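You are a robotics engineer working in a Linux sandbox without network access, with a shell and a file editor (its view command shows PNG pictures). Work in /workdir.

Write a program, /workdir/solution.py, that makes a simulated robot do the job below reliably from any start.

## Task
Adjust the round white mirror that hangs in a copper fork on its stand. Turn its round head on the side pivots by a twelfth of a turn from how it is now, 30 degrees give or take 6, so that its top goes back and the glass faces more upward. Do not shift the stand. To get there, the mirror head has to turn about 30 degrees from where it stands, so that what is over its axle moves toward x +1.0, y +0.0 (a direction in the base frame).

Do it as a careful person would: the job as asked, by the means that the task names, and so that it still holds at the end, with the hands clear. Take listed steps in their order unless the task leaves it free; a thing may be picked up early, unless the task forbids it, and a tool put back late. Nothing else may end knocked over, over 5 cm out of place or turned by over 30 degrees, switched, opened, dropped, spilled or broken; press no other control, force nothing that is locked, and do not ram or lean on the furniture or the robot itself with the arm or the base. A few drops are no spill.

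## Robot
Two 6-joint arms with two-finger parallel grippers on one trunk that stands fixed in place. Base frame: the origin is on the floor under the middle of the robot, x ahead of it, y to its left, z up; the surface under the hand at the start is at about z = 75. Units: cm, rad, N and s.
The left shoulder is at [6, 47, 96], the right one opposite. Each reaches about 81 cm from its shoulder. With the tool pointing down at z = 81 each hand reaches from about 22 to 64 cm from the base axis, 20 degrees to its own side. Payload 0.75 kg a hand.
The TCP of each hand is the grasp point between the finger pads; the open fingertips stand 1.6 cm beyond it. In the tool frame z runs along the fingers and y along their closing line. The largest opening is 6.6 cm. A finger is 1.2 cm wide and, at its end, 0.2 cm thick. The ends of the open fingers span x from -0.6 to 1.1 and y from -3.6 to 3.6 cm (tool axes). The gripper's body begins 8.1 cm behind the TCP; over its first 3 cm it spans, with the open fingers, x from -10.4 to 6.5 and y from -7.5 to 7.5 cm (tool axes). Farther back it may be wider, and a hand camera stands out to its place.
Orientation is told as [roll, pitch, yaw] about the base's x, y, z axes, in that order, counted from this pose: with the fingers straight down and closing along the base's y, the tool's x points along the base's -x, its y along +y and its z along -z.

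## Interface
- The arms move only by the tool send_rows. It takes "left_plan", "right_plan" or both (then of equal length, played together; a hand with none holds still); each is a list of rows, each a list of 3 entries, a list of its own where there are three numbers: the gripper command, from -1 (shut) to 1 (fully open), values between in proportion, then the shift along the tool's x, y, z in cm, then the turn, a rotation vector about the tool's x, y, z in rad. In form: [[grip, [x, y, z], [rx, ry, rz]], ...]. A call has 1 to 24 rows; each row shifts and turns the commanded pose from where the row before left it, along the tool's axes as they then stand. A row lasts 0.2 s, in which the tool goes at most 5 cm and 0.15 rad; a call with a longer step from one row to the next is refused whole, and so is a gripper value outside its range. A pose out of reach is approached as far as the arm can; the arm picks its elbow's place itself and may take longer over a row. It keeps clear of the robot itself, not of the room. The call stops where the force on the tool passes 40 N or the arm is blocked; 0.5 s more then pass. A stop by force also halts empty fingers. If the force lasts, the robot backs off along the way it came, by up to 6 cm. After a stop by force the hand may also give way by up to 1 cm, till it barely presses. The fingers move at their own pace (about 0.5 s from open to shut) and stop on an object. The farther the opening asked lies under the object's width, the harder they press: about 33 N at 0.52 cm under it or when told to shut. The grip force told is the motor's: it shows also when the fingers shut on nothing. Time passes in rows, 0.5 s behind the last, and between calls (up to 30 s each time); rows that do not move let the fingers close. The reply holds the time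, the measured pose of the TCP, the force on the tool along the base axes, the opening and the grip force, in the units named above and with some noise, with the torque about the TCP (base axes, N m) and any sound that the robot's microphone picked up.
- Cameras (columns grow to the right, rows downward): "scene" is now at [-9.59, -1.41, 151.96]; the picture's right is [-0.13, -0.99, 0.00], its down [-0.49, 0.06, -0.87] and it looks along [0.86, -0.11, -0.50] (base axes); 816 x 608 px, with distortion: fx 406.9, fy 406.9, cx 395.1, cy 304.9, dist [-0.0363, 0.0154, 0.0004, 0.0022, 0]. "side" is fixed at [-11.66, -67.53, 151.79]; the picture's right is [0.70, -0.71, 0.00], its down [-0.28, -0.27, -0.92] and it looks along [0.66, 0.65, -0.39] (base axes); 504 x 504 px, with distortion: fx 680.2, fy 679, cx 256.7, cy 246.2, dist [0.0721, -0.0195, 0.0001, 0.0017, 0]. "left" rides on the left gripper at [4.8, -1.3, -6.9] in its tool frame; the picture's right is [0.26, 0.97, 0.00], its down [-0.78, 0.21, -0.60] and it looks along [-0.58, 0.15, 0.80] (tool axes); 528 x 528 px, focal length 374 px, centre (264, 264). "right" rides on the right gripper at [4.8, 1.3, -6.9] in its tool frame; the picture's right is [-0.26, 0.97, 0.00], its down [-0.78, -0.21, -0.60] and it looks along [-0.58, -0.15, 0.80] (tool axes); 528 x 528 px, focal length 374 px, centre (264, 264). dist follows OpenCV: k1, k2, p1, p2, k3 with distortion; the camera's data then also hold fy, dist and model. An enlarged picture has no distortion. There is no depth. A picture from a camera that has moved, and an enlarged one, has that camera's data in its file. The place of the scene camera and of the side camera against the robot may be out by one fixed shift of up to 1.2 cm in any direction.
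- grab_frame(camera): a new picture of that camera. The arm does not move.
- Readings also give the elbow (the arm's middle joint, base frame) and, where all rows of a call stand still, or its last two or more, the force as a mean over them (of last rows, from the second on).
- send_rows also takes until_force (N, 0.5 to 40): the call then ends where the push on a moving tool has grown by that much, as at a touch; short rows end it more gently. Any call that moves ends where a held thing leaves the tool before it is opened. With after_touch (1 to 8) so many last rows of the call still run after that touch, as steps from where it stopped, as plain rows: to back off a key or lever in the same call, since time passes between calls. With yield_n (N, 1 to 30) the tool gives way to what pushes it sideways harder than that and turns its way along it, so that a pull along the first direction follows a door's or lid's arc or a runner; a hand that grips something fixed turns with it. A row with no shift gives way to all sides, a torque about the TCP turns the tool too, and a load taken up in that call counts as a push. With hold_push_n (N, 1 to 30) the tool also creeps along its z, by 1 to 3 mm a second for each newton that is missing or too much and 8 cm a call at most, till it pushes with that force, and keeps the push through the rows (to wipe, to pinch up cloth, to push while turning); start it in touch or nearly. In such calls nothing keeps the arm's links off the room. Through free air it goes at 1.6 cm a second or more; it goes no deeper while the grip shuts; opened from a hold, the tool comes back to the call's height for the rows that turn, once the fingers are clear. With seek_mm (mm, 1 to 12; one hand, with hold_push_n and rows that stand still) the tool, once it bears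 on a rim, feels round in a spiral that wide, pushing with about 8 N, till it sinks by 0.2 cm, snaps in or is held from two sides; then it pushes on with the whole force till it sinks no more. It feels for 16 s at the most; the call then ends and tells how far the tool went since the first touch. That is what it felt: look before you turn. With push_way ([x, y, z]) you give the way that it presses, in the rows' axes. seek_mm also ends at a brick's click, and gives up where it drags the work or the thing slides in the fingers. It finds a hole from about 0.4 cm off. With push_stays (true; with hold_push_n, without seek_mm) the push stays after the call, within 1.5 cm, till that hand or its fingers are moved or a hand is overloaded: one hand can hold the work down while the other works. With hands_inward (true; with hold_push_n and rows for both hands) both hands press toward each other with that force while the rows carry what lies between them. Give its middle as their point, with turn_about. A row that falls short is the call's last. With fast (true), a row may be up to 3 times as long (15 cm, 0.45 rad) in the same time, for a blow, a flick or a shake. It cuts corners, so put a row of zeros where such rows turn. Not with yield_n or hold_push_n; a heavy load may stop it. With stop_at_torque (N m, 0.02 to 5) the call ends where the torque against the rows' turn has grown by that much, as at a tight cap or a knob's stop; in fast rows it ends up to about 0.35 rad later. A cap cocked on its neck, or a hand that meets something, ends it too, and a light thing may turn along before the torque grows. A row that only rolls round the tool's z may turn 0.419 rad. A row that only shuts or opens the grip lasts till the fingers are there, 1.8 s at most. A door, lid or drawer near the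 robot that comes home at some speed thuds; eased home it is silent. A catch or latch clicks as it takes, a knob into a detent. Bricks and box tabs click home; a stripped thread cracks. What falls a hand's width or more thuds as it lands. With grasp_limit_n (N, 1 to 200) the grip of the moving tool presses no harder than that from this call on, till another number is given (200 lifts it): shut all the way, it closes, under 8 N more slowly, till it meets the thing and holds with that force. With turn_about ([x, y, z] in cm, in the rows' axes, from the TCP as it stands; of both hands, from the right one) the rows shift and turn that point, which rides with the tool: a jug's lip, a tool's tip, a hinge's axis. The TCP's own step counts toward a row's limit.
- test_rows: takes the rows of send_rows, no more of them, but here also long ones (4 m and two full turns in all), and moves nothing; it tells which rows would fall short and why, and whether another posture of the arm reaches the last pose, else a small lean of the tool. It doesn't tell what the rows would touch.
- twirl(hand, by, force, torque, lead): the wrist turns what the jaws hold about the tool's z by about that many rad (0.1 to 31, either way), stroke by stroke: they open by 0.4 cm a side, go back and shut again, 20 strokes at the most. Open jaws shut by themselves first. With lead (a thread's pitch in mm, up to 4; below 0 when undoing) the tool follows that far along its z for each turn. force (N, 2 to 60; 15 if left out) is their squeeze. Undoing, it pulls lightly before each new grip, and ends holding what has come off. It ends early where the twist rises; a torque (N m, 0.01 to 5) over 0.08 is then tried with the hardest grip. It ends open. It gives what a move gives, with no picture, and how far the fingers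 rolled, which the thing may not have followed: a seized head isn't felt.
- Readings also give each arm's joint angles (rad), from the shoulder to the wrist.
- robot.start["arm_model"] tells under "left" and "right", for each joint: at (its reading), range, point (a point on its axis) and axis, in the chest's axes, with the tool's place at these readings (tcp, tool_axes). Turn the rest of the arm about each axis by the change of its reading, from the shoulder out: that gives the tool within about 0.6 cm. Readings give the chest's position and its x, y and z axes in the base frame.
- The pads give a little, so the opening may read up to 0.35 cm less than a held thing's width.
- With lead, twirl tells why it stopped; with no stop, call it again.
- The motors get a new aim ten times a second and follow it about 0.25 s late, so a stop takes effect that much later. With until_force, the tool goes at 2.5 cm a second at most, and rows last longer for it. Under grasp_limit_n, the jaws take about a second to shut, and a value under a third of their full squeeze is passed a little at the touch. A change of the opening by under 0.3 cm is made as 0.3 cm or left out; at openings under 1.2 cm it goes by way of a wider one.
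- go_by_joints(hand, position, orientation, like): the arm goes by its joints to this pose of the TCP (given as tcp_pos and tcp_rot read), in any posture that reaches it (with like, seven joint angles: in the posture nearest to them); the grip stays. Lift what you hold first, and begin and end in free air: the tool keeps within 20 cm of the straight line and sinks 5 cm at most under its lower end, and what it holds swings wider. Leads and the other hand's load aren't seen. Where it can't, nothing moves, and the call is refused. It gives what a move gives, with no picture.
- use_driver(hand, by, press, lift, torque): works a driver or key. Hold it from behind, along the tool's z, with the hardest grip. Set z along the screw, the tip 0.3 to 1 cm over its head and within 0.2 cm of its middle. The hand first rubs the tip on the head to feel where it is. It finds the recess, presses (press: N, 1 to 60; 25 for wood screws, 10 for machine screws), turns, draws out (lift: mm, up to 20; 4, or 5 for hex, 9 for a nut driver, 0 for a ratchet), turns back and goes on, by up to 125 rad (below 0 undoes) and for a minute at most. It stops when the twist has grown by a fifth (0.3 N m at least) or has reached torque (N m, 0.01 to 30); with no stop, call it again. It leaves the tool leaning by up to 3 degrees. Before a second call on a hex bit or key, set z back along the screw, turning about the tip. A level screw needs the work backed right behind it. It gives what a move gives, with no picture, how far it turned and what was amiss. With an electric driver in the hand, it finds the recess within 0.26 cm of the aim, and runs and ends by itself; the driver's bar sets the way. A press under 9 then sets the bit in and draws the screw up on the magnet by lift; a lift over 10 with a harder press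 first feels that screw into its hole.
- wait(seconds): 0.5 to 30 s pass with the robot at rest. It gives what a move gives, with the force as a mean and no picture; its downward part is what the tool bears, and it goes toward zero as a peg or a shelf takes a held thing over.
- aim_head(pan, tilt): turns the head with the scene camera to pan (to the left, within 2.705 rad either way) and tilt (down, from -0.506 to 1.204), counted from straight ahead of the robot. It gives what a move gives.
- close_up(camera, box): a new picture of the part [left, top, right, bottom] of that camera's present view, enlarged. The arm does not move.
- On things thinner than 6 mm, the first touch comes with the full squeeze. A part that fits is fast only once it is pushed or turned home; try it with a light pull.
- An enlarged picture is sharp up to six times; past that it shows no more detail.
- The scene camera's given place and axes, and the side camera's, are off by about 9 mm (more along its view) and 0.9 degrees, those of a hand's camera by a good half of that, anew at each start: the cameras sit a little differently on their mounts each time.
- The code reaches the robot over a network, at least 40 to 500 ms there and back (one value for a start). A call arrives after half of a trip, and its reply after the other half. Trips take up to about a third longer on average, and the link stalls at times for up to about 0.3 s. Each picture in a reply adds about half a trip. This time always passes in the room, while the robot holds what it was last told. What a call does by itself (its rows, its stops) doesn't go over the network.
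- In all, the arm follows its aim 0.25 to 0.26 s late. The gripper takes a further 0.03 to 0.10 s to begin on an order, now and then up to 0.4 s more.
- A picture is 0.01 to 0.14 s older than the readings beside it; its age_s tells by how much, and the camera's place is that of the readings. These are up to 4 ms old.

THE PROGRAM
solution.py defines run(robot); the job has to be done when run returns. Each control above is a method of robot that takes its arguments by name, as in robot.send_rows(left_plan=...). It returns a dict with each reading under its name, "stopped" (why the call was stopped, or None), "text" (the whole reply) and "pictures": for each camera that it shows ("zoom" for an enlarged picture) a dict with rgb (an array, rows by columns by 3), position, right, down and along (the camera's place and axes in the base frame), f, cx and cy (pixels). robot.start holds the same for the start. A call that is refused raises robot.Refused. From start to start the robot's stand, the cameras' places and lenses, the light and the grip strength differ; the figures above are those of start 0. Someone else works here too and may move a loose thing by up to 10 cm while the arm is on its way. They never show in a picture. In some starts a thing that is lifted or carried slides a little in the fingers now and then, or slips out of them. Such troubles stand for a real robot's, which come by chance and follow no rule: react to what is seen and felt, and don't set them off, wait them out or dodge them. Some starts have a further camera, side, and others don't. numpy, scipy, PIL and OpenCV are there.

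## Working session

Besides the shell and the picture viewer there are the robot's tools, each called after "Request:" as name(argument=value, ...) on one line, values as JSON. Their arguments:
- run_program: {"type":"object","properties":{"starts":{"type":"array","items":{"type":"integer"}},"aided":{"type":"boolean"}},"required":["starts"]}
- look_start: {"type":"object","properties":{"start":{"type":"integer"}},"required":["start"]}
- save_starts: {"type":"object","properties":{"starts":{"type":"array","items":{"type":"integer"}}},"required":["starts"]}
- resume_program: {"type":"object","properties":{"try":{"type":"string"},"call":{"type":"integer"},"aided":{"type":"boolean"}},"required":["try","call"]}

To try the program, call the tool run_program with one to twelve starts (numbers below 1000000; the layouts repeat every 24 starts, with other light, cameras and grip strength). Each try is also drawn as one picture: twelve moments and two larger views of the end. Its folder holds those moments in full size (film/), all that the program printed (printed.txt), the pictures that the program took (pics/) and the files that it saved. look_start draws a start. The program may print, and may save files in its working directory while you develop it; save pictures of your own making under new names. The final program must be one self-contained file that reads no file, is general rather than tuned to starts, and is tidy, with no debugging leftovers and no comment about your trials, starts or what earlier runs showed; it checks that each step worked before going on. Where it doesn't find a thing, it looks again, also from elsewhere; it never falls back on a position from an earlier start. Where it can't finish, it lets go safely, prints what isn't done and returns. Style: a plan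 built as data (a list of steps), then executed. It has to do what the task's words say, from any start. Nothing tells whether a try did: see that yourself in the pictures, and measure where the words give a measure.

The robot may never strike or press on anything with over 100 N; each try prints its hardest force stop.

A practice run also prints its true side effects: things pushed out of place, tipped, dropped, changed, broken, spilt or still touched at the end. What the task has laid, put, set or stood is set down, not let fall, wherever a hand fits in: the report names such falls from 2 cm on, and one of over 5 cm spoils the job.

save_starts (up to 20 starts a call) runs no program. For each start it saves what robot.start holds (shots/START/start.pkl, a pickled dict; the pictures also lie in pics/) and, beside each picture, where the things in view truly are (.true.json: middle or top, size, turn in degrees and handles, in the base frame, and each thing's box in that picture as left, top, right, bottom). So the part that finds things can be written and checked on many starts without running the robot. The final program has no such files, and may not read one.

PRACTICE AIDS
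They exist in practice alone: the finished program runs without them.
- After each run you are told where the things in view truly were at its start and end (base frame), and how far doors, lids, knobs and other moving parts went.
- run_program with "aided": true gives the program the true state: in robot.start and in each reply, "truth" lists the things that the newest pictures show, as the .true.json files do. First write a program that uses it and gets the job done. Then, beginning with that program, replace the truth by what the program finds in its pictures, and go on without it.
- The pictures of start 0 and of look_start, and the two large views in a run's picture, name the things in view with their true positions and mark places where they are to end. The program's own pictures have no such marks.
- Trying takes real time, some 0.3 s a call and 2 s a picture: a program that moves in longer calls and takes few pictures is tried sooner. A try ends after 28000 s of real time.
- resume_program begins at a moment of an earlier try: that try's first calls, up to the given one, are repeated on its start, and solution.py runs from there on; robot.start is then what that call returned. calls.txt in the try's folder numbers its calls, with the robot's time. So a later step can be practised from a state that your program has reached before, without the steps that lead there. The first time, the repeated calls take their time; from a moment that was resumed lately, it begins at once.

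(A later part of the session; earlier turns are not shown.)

```bash
cd /workdir; for n in 0 1 2; do cat runs/008_start$n/printed.txt | cut -c1-220 | sed 's/None//; s/w 0.0//'; echo; done
```

```text
l far 8.2  p [37.61  4.13 89.97] err [-0.05  0.57 -0.15] [ 1.03 -0.06  0.3 ] F [-6.9, 10.7, 2.7] T [0.34, -0.14, 0.27] w 6.61 head 0.0 [51.2, -5.0, 96.0] stand [50.0, -5.0, 85.8] yaw -90.0 tilt 0
l over 12.0  p [45.44 -1.04 79.5 ] err [-0.18  0.39 -0.43] [ 0.99 -0.2   0.01] F [-9.2, 11.7, 5.9] T [0.3, -0.15, 0.32]  head 0.0 [51.2, -5.0, 96.0] stand [50.0, -5.0, 85.8] yaw -90.0 tilt 0
l touch 13.6  p [45.44 -1.02 78.05] err [-0.18  0.41 -0.38] [ 1.03 -0.18 -0.07] F [-9.1, 11.8, 9.2] T [0.29, -0.06, 0.39]  head 0.0 [51.2, -5.0, 96.0] stand [50.0, -5.0, 85.8] yaw -90.0 tilt 0
l press 14.7  p [45.46 -1.06 78.05] err [0.02 0.16 0.12] [ 0.36 -0.53 -0.2 ] F [-8.6, 12.1, 10.0] T [0.23, -0.11, 0.15]  head 0.0 [51.2, -5.0, 96.0] stand [50.0, -5.0, 85.8] yaw -90.0 tilt 0
l press 15.9  p [45.47 -1.12 78.04] err [ 0.2  -0.11  0.61] [-0.07 -0.7  -0.2 ] F [-9.3, 14.2, 11.3] T [-0.31, -0.02, -0.36]  head 0.0 [51.2, -5.0, 96.0] stand [50.0, -5.0, 85.8] yaw -90.0 tilt 0
l press 17.0  p [45.47 -1.13 78.04] err [ 0.38 -0.33  1.11] [-0.61 -1.12 -0.5 ] F [-5.1, 8.5, 11.7] T [-0.3, -0.15, -0.36]  head 0.0 [51.2, -5.0, 96.0] stand [50.0, -5.0, 85.8] yaw -90.0 tilt 0
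l press 18.1  p [45.46 -1.14 78.05] err [ 0.55 -0.55  1.62] [-1.3  -1.66 -0.45] F [-2.2, 4.1, 11.0] T [-0.25, -0.17, -0.21]  head 0.0 [51.2, -5.0, 96.0] stand [50.0, -5.0, 85.8] yaw -90.0 tilt 0
l press 19.3  p [45.42 -1.12 78.05] err [ 0.68 -0.74  2.12] [-1.45 -2.09 -0.9 ] F [-1.7, 3.1, 14.2] T [-0.25, -0.25, -0.22]  head 0.0 [51.2, -5.0, 96.0] stand [50.0, -5.0, 85.8] yaw -90.0 tilt 0
l press 20.4  p [45.39 -1.11 78.06] err [ 0.83 -0.94  2.63] [-2.18 -2.41 -0.82] F [-2.2, 3.9, 14.3] T [-0.42, -0.19, -0.34]  head 0.0 [51.2, -5.0, 96.0] stand [50.0, -5.0, 85.8] yaw -90.0 tilt 0
l press 21.5  p [45.36 -1.12 78.06] err [ 0.97 -1.16  3.13] [-2.64 -2.73 -0.78] F [-4.1, 7.1, 18.1] T [-0.36, -0.27, -0.34]  head 0.0 [51.1, -4.9, 96.0] stand [49.9, -5.0, 85.8] yaw -90.0 tilt 0
l press 22.7  p [45.31 -1.11 78.05] err [ 1.1  -1.36  3.62] [-3.05 -3.04 -1.05] F [-2.9, 7.2, 20.0] T [-0.38, -0.32, -0.38]  head 0.0 [51.1, -4.9, 96.0] stand [49.9, -4.9, 85.8] yaw -90.0 tilt 0
l press 23.8  p [45.27 -1.11 78.05] err [ 1.24 -1.58  4.12] [-3.38 -3.25 -1.22] F [-4.2, 9.4, 22.6] T [-0.39, -0.38, -0.37]  head 0.0 [51.1, -4.9, 96.0] stand [49.9, -4.9, 85.8] yaw -91.0 tilt 0
l press 24.9  p [45.28 -1.11 78.06] err [ 1.42 -1.79  4.63] [-3.95 -3.99 -1.44] F [-1.1, 6.2, 24.0] T [-0.45, -0.31, -0.34]  head 0.0 [51.1, -4.9, 96.0] stand [49.9, -4.9, 85.8] yaw -91.0 tilt 0
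l press 26.2  p [45.18 -1.03 78.06] err [ 1.5  -1.92  5.13] [-4.18 -4.31 -1.42] F [-5.3, 9.8, 25.4] T [-0.4, -0.41, -0.43]  head 0.0 [51.0, -4.8, 96.0] stand [49.8, -4.8, 85.8] yaw -91.0 tilt 0
l press 27.3  p [45.16 -1.02 78.06] err [ 1.66 -2.12  5.63] [-4.9  -4.63 -1.34] F [-4.3, 9.8, 28.6] T [-0.39, -0.47, -0.4]  head 0.0 [51.0, -4.8, 96.0] stand [49.8, -4.8, 85.8] yaw -91.0 tilt 0
r far 32.8  p [ 40.05 -13.38 109.43] err [ 0.06 -0.23  0.06] [-0.27 -0.36  0.13] F [-1.1, -2.8, -0.4] T [0.1, 0.07, 0.27] w 6.61 head 0.0 [51.0, -4.8, 96.0] stand [49.8, -4.8, 85.8] yaw -91.0 tilt 0
r near 36.2  p [ 46.96  -6.23 103.95] err [-0.07 -0.28 -0.5 ] [-1.03  0.17  0.03] F [-8.1, -11.6, 2.9] T [0.07, -0.05, 0.14]  head 0.0 [51.0, -4.8, 96.0] stand [49.8, -4.8, 85.8] yaw -91.0 tilt 0
r near 38.6  p [ 48.93  -6.03 103.9 ] err [-0.1  -0.08 -0.55] [-1.14  0.21  0.1 ] F [-11.5, -8.7, 1.9] T [-0.12, 0.09, -0.29]  head 0.0 [51.0, -4.8, 96.0] stand [49.8, -4.8, 85.8] yaw -91.0 tilt 0
r push0 40.1  p [ 49.28  -5.98 103.95] err [-0.35  0.09 -0.5 ] [-1.08  0.1   0.39] F [-12.8, -8.8, 1.8] T [-0.11, 0.1, -0.28]  head 0.0 [51.0, -4.8, 96.0] stand [49.8, -4.8, 85.8] yaw -91.0 tilt 0
r push1 41.7  p [ 49.36  -5.61 104.03] err [-0.87  0.64 -0.42] [-0.97 -0.04  1.2 ] F [-15.2, -8.5, 3.4] T [-0.09, -0.01, -0.21]  head 0.0 [51.0, -4.8, 96.0] stand [49.8, -4.8, 85.8] yaw -91.0 tilt 0
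r push2 43.4  p [ 49.44  -5.62 104.16] err [-1.39  1.17 -0.29] [-0.8  -0.03  2.15] F [-19.3, -8.5, 2.9] T [-0.06, 0.02, -0.17]  head 0.1 [51.0, -4.8, 96.0] stand [49.8, -4.8, 85.8] yaw -91.0 tilt 0
r push3 45.1  p [ 49.82  -6.08 104.23] err [-1.61  1.24 -0.22] [-0.83 -0.06  2.39] F [-22.2, -7.5, 1.3] T [-0.1, 0.02, -0.15]  head 3.0 [51.0, -4.8, 96.0] stand [49.8, -4.8, 85.8] yaw -91.0 tilt 0
r push4 46.7  p [ 50.44  -6.15 104.17] err [-1.59  1.24 -0.28] [-0.87 -0.02  2.33] F [-21.3, -7.5, 2.9] T [-0.07, 0.03, -0.15]  head 7.5 [51.0, -4.8, 96.0] stand [49.8, -4.8, 85.8] yaw -91.0 tilt 0
r push5 48.2  p [ 51.09  -6.11 104.17] err [-1.54  1.28 -0.28] [-0.69  0.12  2.41] F [-22.8, -7.2, 3.2] T [-0.03, 0.09, -0.18]  head 12.1 [51.0, -4.8, 96.0] stand [49.8, -4.8, 85.8] yaw -91.0 tilt 0
r push6 49.8  p [ 51.67  -6.11 104.15] err [-1.56  1.32 -0.3 ] [-0.68  0.13  2.46] F [-22.7, -7.5, 2.7] T [-0.02, 0.03, -0.17]  head 16.5 [51.0, -4.8, 96.0] stand [49.8, -4.8, 85.8] yaw -91.0 tilt 0
r push7 51.3  p [ 52.26  -6.1  104.05] err [-1.57  1.38 -0.4 ] [-0.77  0.3   2.45] F [-24.0, -7.8, 1.9] T [-0.04, 0.05, -0.23]  head 21.0 [51.0, -4.8, 96.0] stand [49.8, -4.8, 85.8] yaw -91.0 tilt 0
r push8 52.8  p [ 52.86  -6.12 104.14] err [-1.57  1.41 -0.31] [-0.67  0.23  2.33] F [-21.3, -5.9, 3.4] T [0.02, 0.02, -0.19]  head 25.3 [51.0, -4.8, 96.0] stand [49.8, -4.8, 85.8] yaw -91.0 tilt 0
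r push9 54.3  p [ 54.14  -6.84 104.49] err [-0.89  0.72  0.04] [-0.41 -0.08  1.31] F [-13.2, -7.0, 3.3] T [0.11, 0.06, 0.13]  head 28.6 [51.0, -4.8, 96.0] stand [49.8, -4.8, 85.8] yaw -91.0 tilt 0
l     54.3  p [45.19 -1.04 78.04] err [ 1.69 -2.14  5.61] [-4.7  -4.43 -1.49] F [-0.3, 0.9, 28.9] T [-0.23, -0.34, -0.15]  head 28.6 [51.0, -4.8, 96.0] stand [49.8, -4.8, 85.8] yaw -91.0 tilt 0

l far 8.1  p [32.71 -0.72 89.95] err [ 0.05  0.72 -0.17] [ 0.63 -0.24  0.32] F [-5.9, 13.0, 3.3] T [0.16, 0.0, 0.3] w 6.6 head 0.0 [46.2, -10.0, 96.0] stand [45.0, -10.0, 85.8] yaw -90.0 tilt 0
l over 11.8  p [40.49 -6.04 79.51] err [-0.13  0.39 -0.42] [ 1.17 -0.37  0.24] F [-8.0, 14.1, 5.9] T [0.24, -0.13, 0.24]  head 0.0 [46.2, -10.0, 96.0] stand [45.0, -10.0, 85.8] yaw -90.0 tilt 0
l touch 13.3  p [40.61 -6.01 77.86] err [-0.01  0.42 -0.57] [ 1.37 -0.22  0.04] F [-6.8, 13.7, 6.9] T [0.25, -0.02, 0.27]  head 0.0 [46.2, -10.0, 96.0] stand [45.0, -10.0, 85.8] yaw -90.0 tilt 0
l press 14.4  p [40.52 -5.98 77.63] err [ 0.05  0.23 -0.3 ] [ 0.48 -0.52  0.06] F [-4.2, 8.8, 5.4] T [-0.04, -0.05, 0.0]  head 0.0 [46.2, -10.0, 96.0] stand [45.0, -10.0, 85.8] yaw -90.0 tilt 0
l press 15.6  p [40.47 -5.85 77.41] err [ 0.15  0.13 -0.02] [ 0.25 -0.72 -0.52] F [-3.3, 6.2, 6.3] T [0.02, -0.17, 0.01]  head 0.0 [46.2, -10.0, 96.0] stand [45.0, -10.0, 85.8] yaw -90.0 tilt 0
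l press 16.7  p [40.39 -5.83 77.44] err [ 0.23 -0.08  0.51] [-0.13 -0.81 -0.35] F [-4.7, 11.2, 8.3] T [-0.26, -0.05, -0.25]  head 0.0 [46.2, -10.0, 96.0] stand [45.0, -10.0, 85.8] yaw -90.0 tilt 0
l press 17.8  p [40.35 -5.85 77.43] err [ 0.34 -0.33  1.  ] [-0.65 -1.09 -0.31] F [-4.2, 10.6, 10.4] T [-0.23, -0.09, -0.24]  head 0.0 [46.2, -10.0, 96.0] stand [45.0, -10.0, 85.8] yaw -90.0 tilt 0
l press 18.9  p [40.32 -5.85 77.41] err [ 0.46 -0.56  1.48] [-1.1  -1.52 -0.49] F [-5.1, 10.5, 12.8] T [-0.16, -0.15, -0.15]  head 0.0 [46.2, -10.0, 96.0] stand [45.0, -10.0, 85.8] yaw -90.0 tilt 0
l press 20.0  p [40.28 -5.86 77.4 ] err [ 0.57 -0.8   1.97] [-1.47 -1.92 -0.79] F [-4.6, 9.9, 14.2] T [-0.19, -0.23, -0.3]  head 0.0 [46.2, -10.0, 96.0] stand [45.0, -10.0, 85.8] yaw -90.0 tilt 0
l press 21.1  p [40.25 -5.84 77.39] err [ 0.69 -1.01  2.46] [-2.   -2.27 -0.89] F [-2.1, 6.8, 15.6] T [-0.2, -0.25, -0.28]  head 0.0 [46.2, -10.0, 96.0] stand [45.0, -10.0, 85.8] yaw -90.0 tilt 0
l press 22.2  p [40.2  -5.82 77.39] err [ 0.8  -1.22  2.96] [-2.65 -2.47 -0.96] F [-1.3, 2.9, 16.3] T [-0.21, -0.33, -0.27]  head 0.0 [46.1, -9.9, 96.0] stand [44.9, -9.9, 85.8] yaw -91.0 tilt 0
l press 23.3  p [40.13 -5.76 77.39] err [ 0.88 -1.39  3.46] [-2.87 -2.95 -1.21] F [-2.5, 5.7, 19.5] T [-0.25, -0.36, -0.29]  head 0.0 [46.1, -9.9, 96.0] stand [44.9, -9.9, 85.8] yaw -91.0 tilt 0
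l press 24.4  p [40.1  -5.75 77.4 ] err [ 1.   -1.61  3.97] [-3.46 -3.32 -1.4 ] F [-3.7, 10.6, 21.7] T [-0.27, -0.39, -0.31]  head 0.0 [46.1, -9.9, 96.0] stand [44.9, -9.9, 85.8] yaw -91.0 tilt 0
l press 25.5  p [40.04 -5.77 77.37] err [ 1.09 -1.86  4.44] [-3.95 -3.49 -1.27] F [-5.9, 10.7, 24.8] T [-0.22, -0.41, -0.33]  head 0.0 [46.1, -9.9, 96.0] stand [44.9, -9.9, 85.8] yaw -91.0 tilt 0
l press 26.6  p [39.97 -5.75 77.39] err [ 1.18 -2.06  4.96] [-4.2  -3.74 -1.62] F [-4.8, 11.4, 25.7] T [-0.23, -0.45, -0.28]  head 0.0 [46.0, -9.8, 96.0] stand [44.8, -9.8, 85.8] yaw -91.0 tilt 0
l press 27.7  p [39.93 -5.75 77.39] err [ 1.29 -2.29  5.46] [-4.72 -3.97 -1.7 ] F [-7.8, 15.1, 29.9] T [-0.21, -0.44, -0.29]  head 0.0 [46.0, -9.8, 96.0] stand [44.8, -9.8, 85.8] yaw -92.0 tilt 0
r far 33.1  p [ 34.92 -17.98 109.9 ] err [-0.07  0.17  0.53] [-0.41 -0.72  0.31] F [3.5, -1.8, 3.9] T [-0.07, 0.09, 0.41] w 6.6 head 0.0 [46.0, -9.8, 96.0] stand [44.8, -9.8, 85.8] yaw -92.0 tilt 0
r near 36.5  p [ 41.91 -11.26 103.86] err [-0.12 -0.31 -0.59] [-1.13  0.23 -0.48] F [-9.4, -10.3, 1.2] T [-0.39, 0.12, -0.16]  head 0.0 [46.0, -9.8, 96.0] stand [44.8, -9.8, 85.8] yaw -92.0 tilt 0
r near 38.6  p [ 43.79 -11.06 103.96] err [-0.24 -0.11 -0.49] [-1.05  0.14 -0.25] F [-12.7, -8.9, 0.7] T [-0.25, 0.14, -0.36]  head 0.0 [46.0, -9.8, 96.0] stand [44.8, -9.8, 85.8] yaw -92.0 tilt 0
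r push0 40.2  p [ 44.38 -11.05 103.94] err [-0.25 -0.01 -0.51] [-1.07  0.12 -0.19] F [-11.4, -7.9, 1.7] T [-0.21, 0.13, -0.34]  head 0.0 [46.0, -9.8, 96.0] stand [44.8, -9.8, 85.8] yaw -92.0 tilt 0
r push1 41.7  p [ 44.49 -10.78 104.06] err [-0.74  0.37 -0.39] [-0.9  -0.04  0.56] F [-15.7, -9.2, 0.8] T [-0.19, 0.18, -0.28]  head 0.0 [46.0, -9.8, 96.0] stand [44.8, -9.8, 85.8] yaw -92.0 tilt 0
r push2 43.2  p [ 45.08 -10.96 104.35] err [-0.75  0.56 -0.1 ] [-0.56 -0.36  0.68] F [-16.8, -6.9, 2.5] T [-0.18, 0.13, -0.31]  head 0.1 [46.0, -9.8, 96.0] stand [44.8, -9.8, 85.8] yaw -92.0 tilt 0
r push3 44.9  p [ 45.44 -11.   104.48] err [-0.99  0.71  0.03] [-0.36 -0.29  0.99] F [-18.7, -7.6, 3.0] T [-0.15, 0.12, -0.31]  head 0.1 [46.0, -9.8, 96.0] stand [44.8, -9.8, 85.8] yaw -92.0 tilt 0
r push4 46.3  p [ 46.35 -11.29 104.71] err [-0.68  0.57  0.26] [-0.24 -0.41  0.82] F [-12.4, -5.3, 1.6] T [-0.01, 0.09, -0.1]  head 0.4 [46.0, -9.8, 96.0] stand [44.8, -9.8, 85.8] yaw -92.0 tilt 0
r push5 47.8  p [ 47.06 -11.34 104.75] err [-0.57  0.38  0.3 ] [-0.18 -0.43  0.53] F [-16.5, -8.5, 3.6] T [-0.1, 0.12, -0.33]  head 0.5 [46.0, -9.8, 96.0] stand [44.8, -9.8, 85.8] yaw -92.0 tilt 0
r push6 49.3  p [ 47.53 -11.24 104.81] err [-0.7   0.29  0.36] [-0.13 -0.37  0.46] F [-16.5, -7.9, 2.9] T [-0.17, 0.16, -0.35]  head 0.5 [46.0, -9.8, 96.0] stand [44.8, -9.8, 85.8] yaw -92.0 tilt 0
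r push7 50.8  p [ 48.35 -11.28 104.8 ] err [-0.48  0.17  0.35] [-0.17 -0.32  0.06] F [-14.5, -7.7, 3.2] T [-0.11, 0.19, -0.29]  head 0.5 [46.0, -9.8, 96.0] stand [44.8, -9.8, 85.8] yaw -92.0 tilt 0
r push8 52.3  p [ 48.92 -11.21 104.82] err [-0.51  0.11  0.37] [-0.14 -0.29 -0.06] F [-14.2, -8.3, 4.4] T [-0.21, 0.13, -0.19]  head 0.5 [46.0, -9.8, 96.0] stand [44.8, -9.8, 85.8] yaw -92.0 tilt 0
r push9 53.8  p [ 49.64 -11.12 104.81] err [-0.39  0.14  0.36] [-0.09 -0.23 -0.08] F [-15.3, -7.4, 4.0] T [-0.16, 0.23, -0.41]  head 0.6 [46.0, -9.8, 96.0] stand [44.8, -9.8, 85.8] yaw -92.0 tilt 0
r push10 55.3  p [ 50.12 -11.19 104.78] err [-0.51  0.1   0.33] [-0.01 -0.22  0.03] F [-15.8, -8.0, 3.9] T [-0.18, 0.23, -0.41]  head 0.6 [46.0, -9.8, 96.0] stand [44.8, -9.8, 85.8] yaw -92.0 tilt 0
r push11 56.8  p [ 50.74 -11.2  104.76] err [-0.49  0.05  0.31] [-0.06 -0.18 -0.2 ] F [-14.5, -6.4, 2.9] T [-0.22, 0.3, -0.42]  head 0.6 [46.0, -9.8, 96.0] stand [44.8, -9.8, 85.8] yaw -92.0 tilt 0
r push12 58.3  p [ 51.51 -11.2  104.65] err [-0.32  0.    0.2 ] [-0.2  -0.09 -0.26] F [-13.4, -6.5, 2.8] T [-0.19, 0.24, -0.47]  head 0.6 [46.0, -9.8, 96.0] stand [44.8, -9.8, 85.8] yaw -92.0 tilt 0
r push13 59.8  p [ 52.13 -11.22 104.49] err [-0.3  -0.06  0.04] [-0.43 -0.   -0.24] F [-14.9, -8.1, 2.0] T [-0.14, 0.19, -0.47]  head 0.6 [46.0, -9.8, 96.0] stand [44.8, -9.8, 85.8] yaw -92.0 tilt 0
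r push14 61.3  p [ 52.88 -11.12 104.03] err [-0.15 -0.03 -0.42] [-0.9   0.15 -0.21] F [-15.0, -7.5, 1.2] T [-0.12, -0.01, -0.43]  head 0.6 [46.0, -9.8, 96.0] stand [44.8, -9.8, 85.8] yaw -92.0 tilt 0
r push15 62.8  p [ 53.35 -11.2  104.19] err [-0.28 -0.08 -0.26] [-0.85  0.11 -0.21] F [-14.6, -7.3, 0.5] T [-0.12, -0.01, -0.45]  head 0.6 [46.0, -9.8, 96.0] stand [44.8, -9.8, 85.8] yaw -92.0 tilt 0
l     62.8  p [39.94 -5.78 77.37] err [ 1.3  -2.32  5.44] [-4.52 -3.92 -1.48] F [-2.9, 2.4, 32.6] T [0.03, -0.29, -0.01]  head 0.6 [46.0, -9.8, 96.0] stand [44.8, -9.8, 85.8] yaw -92.0 tilt 0

l far 8.9  p [32.54  4.26 89.94] err [-0.12  0.7  -0.18] [ 0.9  -0.12  0.32] F [-5.7, 10.9, 3.8] T [0.19, -0.03, 0.31] w 6.6 head 0.0 [46.2, -5.0, 96.0] stand [45.0, -5.0, 85.8] yaw -90.0 tilt 0
l over 13.0  p [40.47 -0.94 79.55] err [-0.15  0.49 -0.38] [ 0.9  -0.12 -0.02] F [-7.5, 13.0, 6.8] T [0.15, -0.1, 0.39]  head 0.0 [46.2, -5.0, 96.0] stand [45.0, -5.0, 85.8] yaw -90.0 tilt 0
l touch 14.7  p [40.56 -0.94 78.16] err [-0.06  0.49 -0.27] [ 0.99 -0.33 -0.07] F [-7.8, 12.3, 7.7] T [0.13, -0.1, 0.31]  head 0.0 [46.2, -5.0, 96.0] stand [45.0, -5.0, 85.8] yaw -90.0 tilt 0
l press 15.9  p [40.65 -0.98 78.19] err [0.19 0.23 0.26] [ 0.42 -0.48 -0.14] F [-5.9, 13.0, 9.8] T [-0.19, 0.05, -0.3]  head 0.0 [46.2, -5.0, 96.0] stand [45.0, -5.0, 85.8] yaw -90.0 tilt 0
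l press 17.1  p [40.69 -0.98 78.21] err [0.39 0.01 0.78] [-0.16 -1.08 -0.15] F [-6.1, 14.3, 12.5] T [-0.19, -0.01, -0.31]  head 0.0 [46.2, -5.0, 96.0] stand [45.0, -5.0, 85.8] yaw -90.0 tilt 0
l press 18.4  p [40.72 -0.96 78.22] err [ 0.59 -0.19  1.29] [-0.77 -1.51 -0.3 ] F [-3.7, 9.8, 12.2] T [-0.36, -0.03, -0.39]  head 0.0 [46.2, -5.0, 96.0] stand [45.0, -5.0, 85.8] yaw -90.0 tilt 0
l press 19.7  p [40.76 -0.93 78.22] err [ 0.79 -0.38  1.79] [-1.15 -1.84 -0.37] F [-1.8, 9.2, 13.2] T [-0.37, -0.04, -0.41]  head 0.0 [46.2, -5.0, 96.0] stand [45.0, -5.0, 85.8] yaw -90.0 tilt 0
l press 20.9  p [40.8  -0.91 78.26] err [ 0.99 -0.58  2.33] [-1.51 -2.22 -0.72] F [0.0, 7.7, 15.9] T [-0.44, -0.13, -0.47]  head 0.0 [46.2, -5.0, 96.0] stand [45.0, -5.0, 85.8] yaw -90.0 tilt 0
l press 22.1  p [40.38 -0.45 76.75] err [ 0.73 -0.35  1.32] [-0.87 -1.6  -0.58] F [0.3, 5.9, 11.6] T [-0.36, -0.1, -0.35]  head 0.0 [46.2, -5.0, 96.0] stand [45.0, -5.1, 85.8] yaw -90.0 tilt 0
l press 23.4  p [40.42 -0.44 76.77] err [ 0.94 -0.56  1.84] [-1.52 -1.88 -0.33] F [-0.2, 7.4, 13.2] T [-0.52, -0.07, -0.5]  head 0.0 [46.2, -5.0, 96.0] stand [45.0, -5.1, 85.8] yaw -90.0 tilt 0
l press 24.6  p [40.47 -0.42 76.78] err [ 1.15 -0.76  2.35] [-1.97 -2.26 -0.58] F [2.2, 2.8, 15.1] T [-0.43, -0.1, -0.33]  head 0.0 [46.2, -5.0, 96.0] stand [45.0, -5.1, 85.8] yaw -90.0 tilt 0
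l press 25.8  p [40.51 -0.41 76.79] err [ 1.35 -0.97  2.86] [-2.51 -2.55 -0.69] F [5.1, 0.1, 15.3] T [-0.52, -0.11, -0.38]  head 0.0 [46.2, -5.0, 96.0] stand [45.0, -5.1, 85.8] yaw -90.0 tilt 0
l press 27.4  p [40.55 -0.41 76.81] err [ 1.55 -1.19  3.38] [-3.02 -2.77 -0.99] F [2.9, 5.8, 18.3] T [-0.71, -0.17, -0.53]  head 0.0 [46.2, -5.0, 96.0] stand [45.0, -5.1, 85.8] yaw -90.0 tilt 0
l press 28.6  p [40.57 -0.39 76.83] err [ 1.74 -1.4   3.9 ] [-3.7  -3.24 -0.92] F [2.6, 5.7, 19.4] T [-0.8, -0.22, -0.56]  head 0.0 [46.2, -5.0, 96.0] stand [45.0, -5.1, 85.8] yaw -90.0 tilt 0
l press 29.8  p [40.61 -0.36 76.84] err [ 1.94 -1.59  4.41] [-4.13 -3.69 -1.01] F [2.0, 8.2, 24.0] T [-0.79, -0.2, -0.53]  head 0.0 [46.2, -5.0, 96.0] stand [45.0, -5.1, 85.8] yaw -90.0 tilt 0
l press 31.0  p [40.67 -0.36 76.85] err [ 2.16 -1.81  4.92] [-4.48 -4.04 -1.16] F [3.2, 6.0, 25.3] T [-0.55, -0.39, -0.32]  head 0.0 [46.2, -5.0, 96.0] stand [45.0, -5.1, 85.8] yaw -90.0 tilt 0
l press 32.2  p [40.7  -0.35 76.86] err [ 2.35 -2.02  5.43] [-5.11 -4.33 -1.09] F [3.7, 9.8, 28.3] T [-0.91, -0.39, -0.6]  head 0.0 [46.2, -5.0, 96.0] stand [45.0, -5.1, 85.8] yaw -90.0 tilt 0
r far 37.8  p [ 35.11 -13.5  109.5 ] err [-0.08 -0.15  0.13] [-0.45 -0.39  0.21] F [-2.4, -5.8, 1.9] T [-0.02, 0.06, 0.28] w 6.6 head 0.0 [46.2, -5.0, 96.0] stand [45.0, -5.1, 85.8] yaw -90.0 tilt 0
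r near 42.0  p [ 42.07  -6.46 103.93] err [-0.16 -0.31 -0.52] [-0.91  0.31 -0.11] F [-8.0, -11.8, 0.1] T [-0.34, 0.14, -0.03]  head 0.0 [46.2, -5.0, 96.0] stand [45.0, -5.1, 85.8] yaw -90.0 tilt 0
r near 44.3  p [ 43.94  -6.22 104.06] err [-0.29 -0.07 -0.39] [-0.68 -0.04  0.08] F [-9.5, -11.3, -1.4] T [0.17, -0.03, 0.02]  head 0.0 [46.2, -5.0, 96.0] stand [45.0, -5.1, 85.8] yaw -90.0 tilt 0
r push0 45.9  p [ 44.4   -6.18 104.03] err [-0.43  0.1  -0.42] [-0.85  0.02  0.32] F [-11.4, -11.0, 0.2] T [-0.14, 0.11, -0.16]  head 0.0 [46.3, -5.0, 96.0] stand [45.1, -5.0, 85.8] yaw -90.0 tilt 0
r push1 47.6  p [ 45.1   -6.4  103.99] err [-0.33  0.06 -0.46] [-0.85  0.02  0.32] F [-11.3, -10.0, 1.9] T [-0.24, 0.15, -0.23]  head 0.0 [46.9, -5.1, 96.1] stand [45.4, -5.1, 86.0] yaw -90.0 tilt 2
l     47.6  p [40.74 -0.36 76.86] err [ 2.39 -2.03  5.43] [-4.94 -4.35 -0.78] F [5.3, 1.6, 30.0] T [-0.64, -0.25, -0.37]  head 0.0 [46.9, -5.1, 96.1] stand [45.4, -5.1, 86.0] yaw -90.0 tilt 2
```

```bash
cd /workdir; cat > geo0.py <<'E'
import numpy as np,cv2,json,pickle
from scipy.spatial.transform import Rotation as Ro
def load(f):
    p={k:(np.array(v) if isinstance(v,list) else v) for k,v in json.load(open(f+'.json')).items()}
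    p['rgb']=cv2.imread(f+'.png')[...,::-1].copy(); return p
def back(p,uv,axis,val):
    d=p['along']+p['right']*(uv[0]-p['cx'])/p['f']+p['down']*(uv[1]-p['cy'])/p['f']
    return p['position']+d*(val-p['position'][axis])/d[axis]
if __name__=='__main__':
    np.set_printoptions(precision=2,suppress=True)
    p=load('runs/003_start0/pics/002_zoom')
    for n,uv in dict(lt=(99,327),rt=(676,261),lc=(128,500),rc=(673,428),lb=(268,556),rb=(548,521),lpin=(120,338),rpin=(659,277)).items(): print(n,back(p,uv,0,51.2))
    for n,uv in dict(gl=(191,340),gr=(595,292),gt=(395,168),gb=(380,473),rl=(143,345),rr=(641,285),rtop=(400,127),rbot=(380,506)).items(): print(n,back(p,uv,0,50.2))
    p=load('runs/003_start0/pics/001_zoom')
    for n,uv in dict(l=(303,478),r=(524,470),back=(410,378),btn=(419,516),bl=(404,517),br=(434,516),post=(411,444),pl=(398,440),pr=(424,440)).items(): print(n,back(p,uv,2,76.7))
    print(back(p,(415,578),2,75.2))
    im=cv2.imread('runs/004_start0/pics/031_right.png'); im2=cv2.imread('runs/004_start0/pics/034_right.png'); im3=cv2.imread('runs/004_start0/pics/013_right.png')
    o=np.hstack([cv2.resize(im2,None,fx=1.5,fy=1.5),cv2.resize(im3[200:464,200:464],None,fx=3,fy=3)])
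    cv2.imwrite('/tmp/a.png',(255*(o/255.)**.7).astype(np.uint8))
E
python3 geo0.py
```

```text
lt [51.2   5.19 96.16]
rt [ 51.2  -13.79  96.83]
lc [51.2   4.91 88.26]
rc [ 51.2  -13.9   89.22]
lb [51.2   0.34 84.9 ]
rb [51.2  -9.54 85.27]
lpin [51.2   4.56 95.6 ]
rpin [ 51.2  -13.24  96.2 ]
gl [50.2   2.23 96.18]
gr [ 50.2  -10.93  96.71]
gt [ 50.2   -4.54 102.56]
gb [50.2  -3.66 89.44]
rl [50.2   3.76 96.15]
rr [ 50.2  -12.45  96.84]
rtop [ 50.2   -4.74 104.17]
rbot [50.2  -3.61 87.88]
l [49.31  2.09 76.7 ]
r [ 48.18 -11.44  76.7 ]
back [56.15 -5.06 76.7 ]
btn [45.78 -4.73 76.7 ]
bl [45.83 -3.84 76.7 ]
br [45.67 -5.62 76.7 ]
post [50.96 -4.69 76.7 ]
pl [51.36 -3.9  76.7 ]
pr [51.16 -5.52 76.7 ]
[42.82 -4.2  75.2 ]
```

View /tmp/a.png

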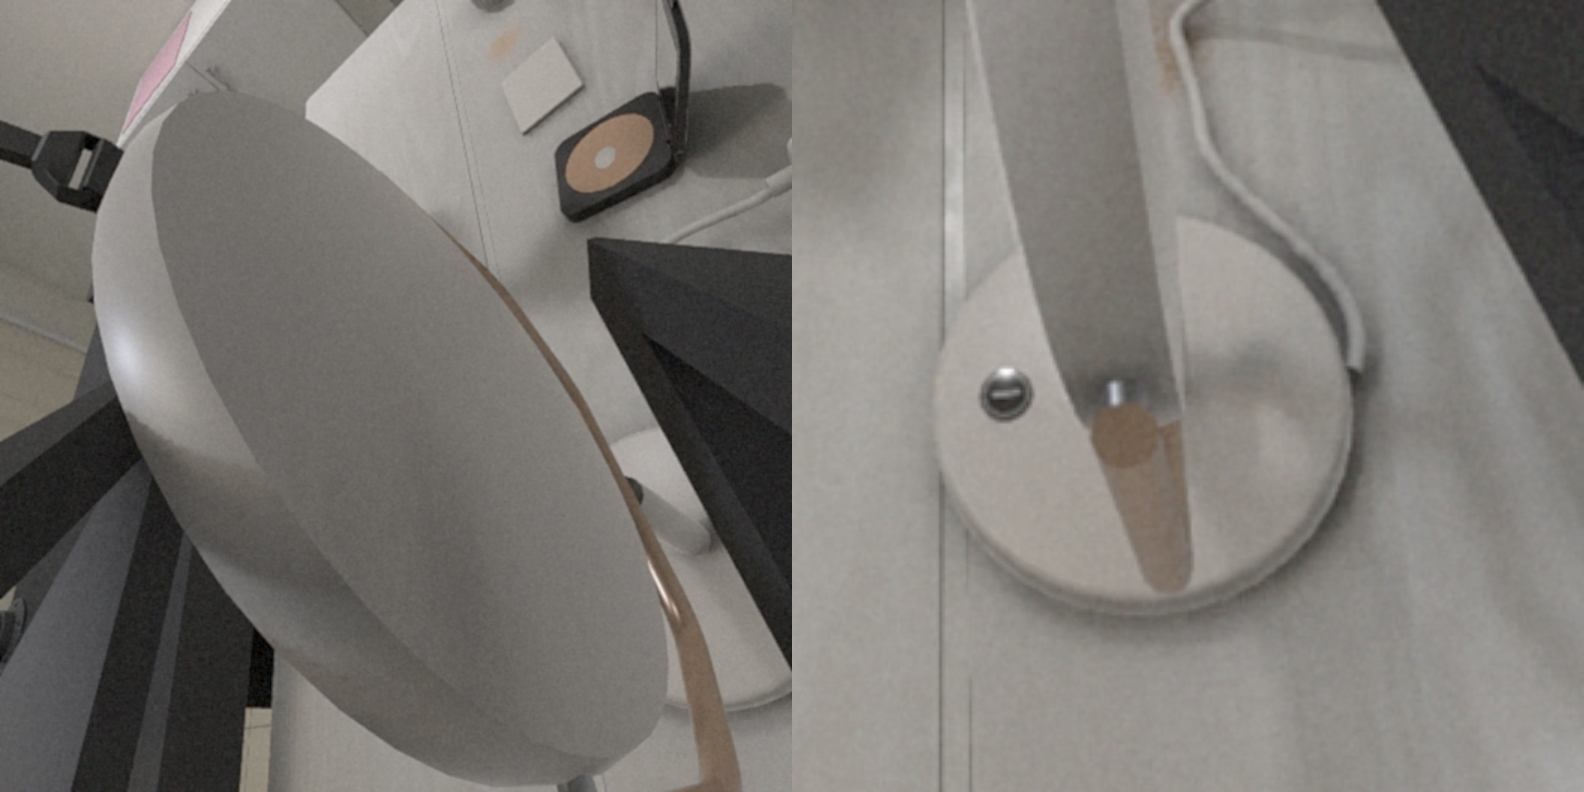

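```bash
cd /workdir; ls; cat explib.py; echo ------; cat body.py; echo -----; cat geo0.py; nproc; free -g
```

```text
body.py
clear.py
clear2.py
explib.py
geo0.py
k2.py
kin.py
pics
runs
sheet.py
sheet2.py
shots
solution.py
start0
stiff.py
summ.py
import numpy as np, pickle
from scipy.spatial.transform import Rotation as Ro
np.set_printoptions(precision=2,suppress=True,linewidth=190)
R0=np.diag([-1.,1,-1])
LOG=[]; DATA=[]
def pose(r,h): return np.array(r[h+'_tcp_pos']), Ro.from_euler('xyz',r[h+'_tcp_rot']).as_matrix()@R0
def tool(az,pitch,roll):
    az,pitch,roll=np.radians([az,pitch,roll])
    return Ro.from_euler('yz',[pitch-np.pi/2,az]).as_matrix()@R0@Ro.from_rotvec([0,0,roll]).as_matrix()
def tru(r):
    d={t['name']:t for t in r.get('truth',[])}
    o=''
    if 'mirror head' in d: o+=f"head {d['mirror head']['now']} {d['mirror head']['centre']}"
    if 'lighted mirror' in d: o+=f" stand {d['lighted mirror']['centre']} yaw {d['lighted mirror']['yaw']} tilt {d['lighted mirror']['tilt']}"
    return o
class Arm:
    def __init__(s,robot,h): s.robot=robot; s.h=h; s.p,s.R=pose(robot.start,h); s.g=1
    def show(s,tag,r):
        p,R=pose(r,s.h); h=s.h
        print(h[0],tag,r['time'],r['stopped'],'p',p,'err',p-s.p,np.degrees(Ro.from_matrix(R@s.R.T).as_rotvec()),'F',r[h+'_force'],'T',r[h+'_torque'],'w',r[h+'_width'],tru(r))
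    def path(s,poses,tag='',**k):
        rows=[]
        for p,R in poses:
            rows.append([s.g,(s.R.T@(p-s.p)).tolist(),Ro.from_matrix(s.R.T@R).as_rotvec().tolist()])
            s.p,s.R=p,R
        for i in range(0,len(rows),24):
            r=s.robot.send_rows(**{s.h+'_plan':rows[i:i+24]},**k)
        s.show(tag,r); s.last=r
        if r['stopped']: s.p,s.R=pose(r,s.h)
        DATA.append((s.h,tag,s.p.copy(),s.R.copy(),{k:v for k,v in r.items() if k not in('pictures','text')})); return r
    def line(s,p,R=None,step=3,tag='',**k):
        R=s.R if R is None else R; p=np.array(p,float)
        rv=Ro.from_matrix(R@s.R.T).as_rotvec()
        n=int(max(np.linalg.norm(p-s.p)/step,np.linalg.norm(rv)/0.12))+1
        return s.path([(s.p+(p-s.p)*u,Ro.from_rotvec(rv*u).as_matrix()@s.R) for u in np.arange(1,n+1)/n],tag,**k)
def proj(p,P):
    d=np.array(P)-p['position']; z=d@p['along']; return p['cx']+p['f']*(d@p['right'])/z, p['cy']+p['f']*(d@p['down'])/z, z
def zoom(robot,p,P,half,tag,cam='scene'):
    u,v,z=proj(p,P); h=p['f']*half/z; a=p['rgb'].shape[1]/p['rgb'].shape[0]
    r=robot.close_up(camera=cam,box=[max(0,int(u-h*a)),max(0,int(v-h)),min(p['rgb'].shape[1],int(u+h*a)),min(p['rgb'].shape[0],int(v+h))]); LOG.append((tag,'zoom' if cam=='scene' else 'side',r)); return r
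def grab(robot,cam,tag):
    r=robot.grab_frame(camera=cam); LOG.append((tag,cam,r)); return r
------
def head(r): return [t for t in r['truth'] if t['name']=='mirror head'][0]
def run(robot):
    s=robot.start
    C=np.array(head(s)['centre'])
    L,A=Arm(robot,'left'),Arm(robot,'right')
    robot.aim_head(pan=-0.08,tilt=0.8)
    p=robot.grab_frame(camera='scene')['pictures']['scene']
    T=tool(-30,45,135); tip=C+[-4.6,3.4,-19.2]; z=T[:,2]
    L.line(tip-14.6*z+[0,0,3],T,tag='far'); grab(robot,'left','far')
    L.g=-1
    L.line(tip-1.6*z+[0,-.4,2.0],T,step=1,tag='over')
    h=tip-[6,47,0]; h[2]=0; h/=np.linalg.norm(h)
    r=L.line(L.p+[0,0,-1.5],step=.4,tag='touch')
    p0,Ra=pose(r,'left')
    ax=np.cross([0,0,1],h)
    for i in range(20):
        r=L.line(L.p+0.5*(np.array([0,0,-1])-0.55*h),Ro.from_rotvec(ax*np.radians(1.2)).as_matrix()@L.R,step=.3,tag='press')
        if r['left_force'][2]>28 or r['stopped']: break
    grab(robot,'left','press')
    C=np.array(head(r)['centre'])
    T=tool(50,20,180); z=T[:,2]; tip=C+[-1,0,7.4]
    A.line(tip-11.6*z+[-3,0,2],T,tag='far'); grab(robot,'right','far')
    A.g=-1
    A.line(tip-1.6*z+[-2,0,0.5],T,step=1,tag='near')
    r=A.line(tip-1.6*z+[0,0,0.5],T,step=.3,tag='near')
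    for i in range(16):
        dy=(tip-1.6*z)[1]-pose(r,'right')[0][1]
        r=A.line(A.p+[0.6,np.clip(dy-0.2,-.6,.3),0],step=0.2,tag=f'push{i}')
        t={t['name']:t for t in r['truth']}
        if head(r)['now']>28 or t['lighted mirror']['tilt']>=2 or r['stopped']: break
    L.show('   ',r)
    zoom(robot,p,C-[0,0,7],17,'done'); grab(robot,'left','done'); grab(robot,'right','done')
    pickle.dump(LOG,open('log.pkl','wb')); pickle.dump((s['arm_model'],DATA),open('data.pkl','wb'))
-----
import numpy as np,cv2,json,pickle
from scipy.spatial.transform import Rotation as Ro
def load(f):
    p={k:(np.array(v) if isinstance(v,list) else v) for k,v in json.load(open(f+'.json')).items()}
    p['rgb']=cv2.imread(f+'.png')[...,::-1].copy(); return p
def back(p,uv,axis,val):
    d=p['along']+p['right']*(uv[0]-p['cx'])/p['f']+p['down']*(uv[1]-p['cy'])/p['f']
    return p['position']+d*(val-p['position'][axis])/d[axis]
if __name__=='__main__':
    np.set_printoptions(precision=2,suppress=True)
    p=load('runs/003_start0/pics/002_zoom')
    for n,uv in dict(lt=(99,327),rt=(676,261),lc=(128,500),rc=(673,428),lb=(268,556),rb=(548,521),lpin=(120,338),rpin=(659,277)).items(): print(n,back(p,uv,0,51.2))
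    for n,uv in dict(gl=(191,340),gr=(595,292),gt=(395,168),gb=(380,473),rl=(143,345),rr=(641,285),rtop=(400,127),rbot=(380,506)).items(): print(n,back(p,uv,0,50.2))
    p=load('runs/003_start0/pics/001_zoom')
    for n,uv in dict(l=(303,478),r=(524,470),back=(410,378),btn=(419,516),bl=(404,517),br=(434,516),post=(411,444),pl=(398,440),pr=(424,440)).items(): print(n,back(p,uv,2,76.7))
    print(back(p,(415,578),2,75.2))
    im=cv2.imread('runs/004_start0/pics/031_right.png'); im2=cv2.imread('runs/004_start0/pics/034_right.png'); im3=cv2.imread('runs/004_start0/pics/013_right.png')
    o=np.hstack([cv2.resize(im2,None,fx=1.5,fy=1.5),cv2.resize(im3[200:464,200:464],None,fx=3,fy=3)])
    cv2.imwrite('/tmp/a.png',(255*(o/255.)**.7).astype(np.uint8))
2
               total        used        free      shared  buff/cache   available
Mem:               3           0           3           0           0           3
Swap:              0           0           0
```

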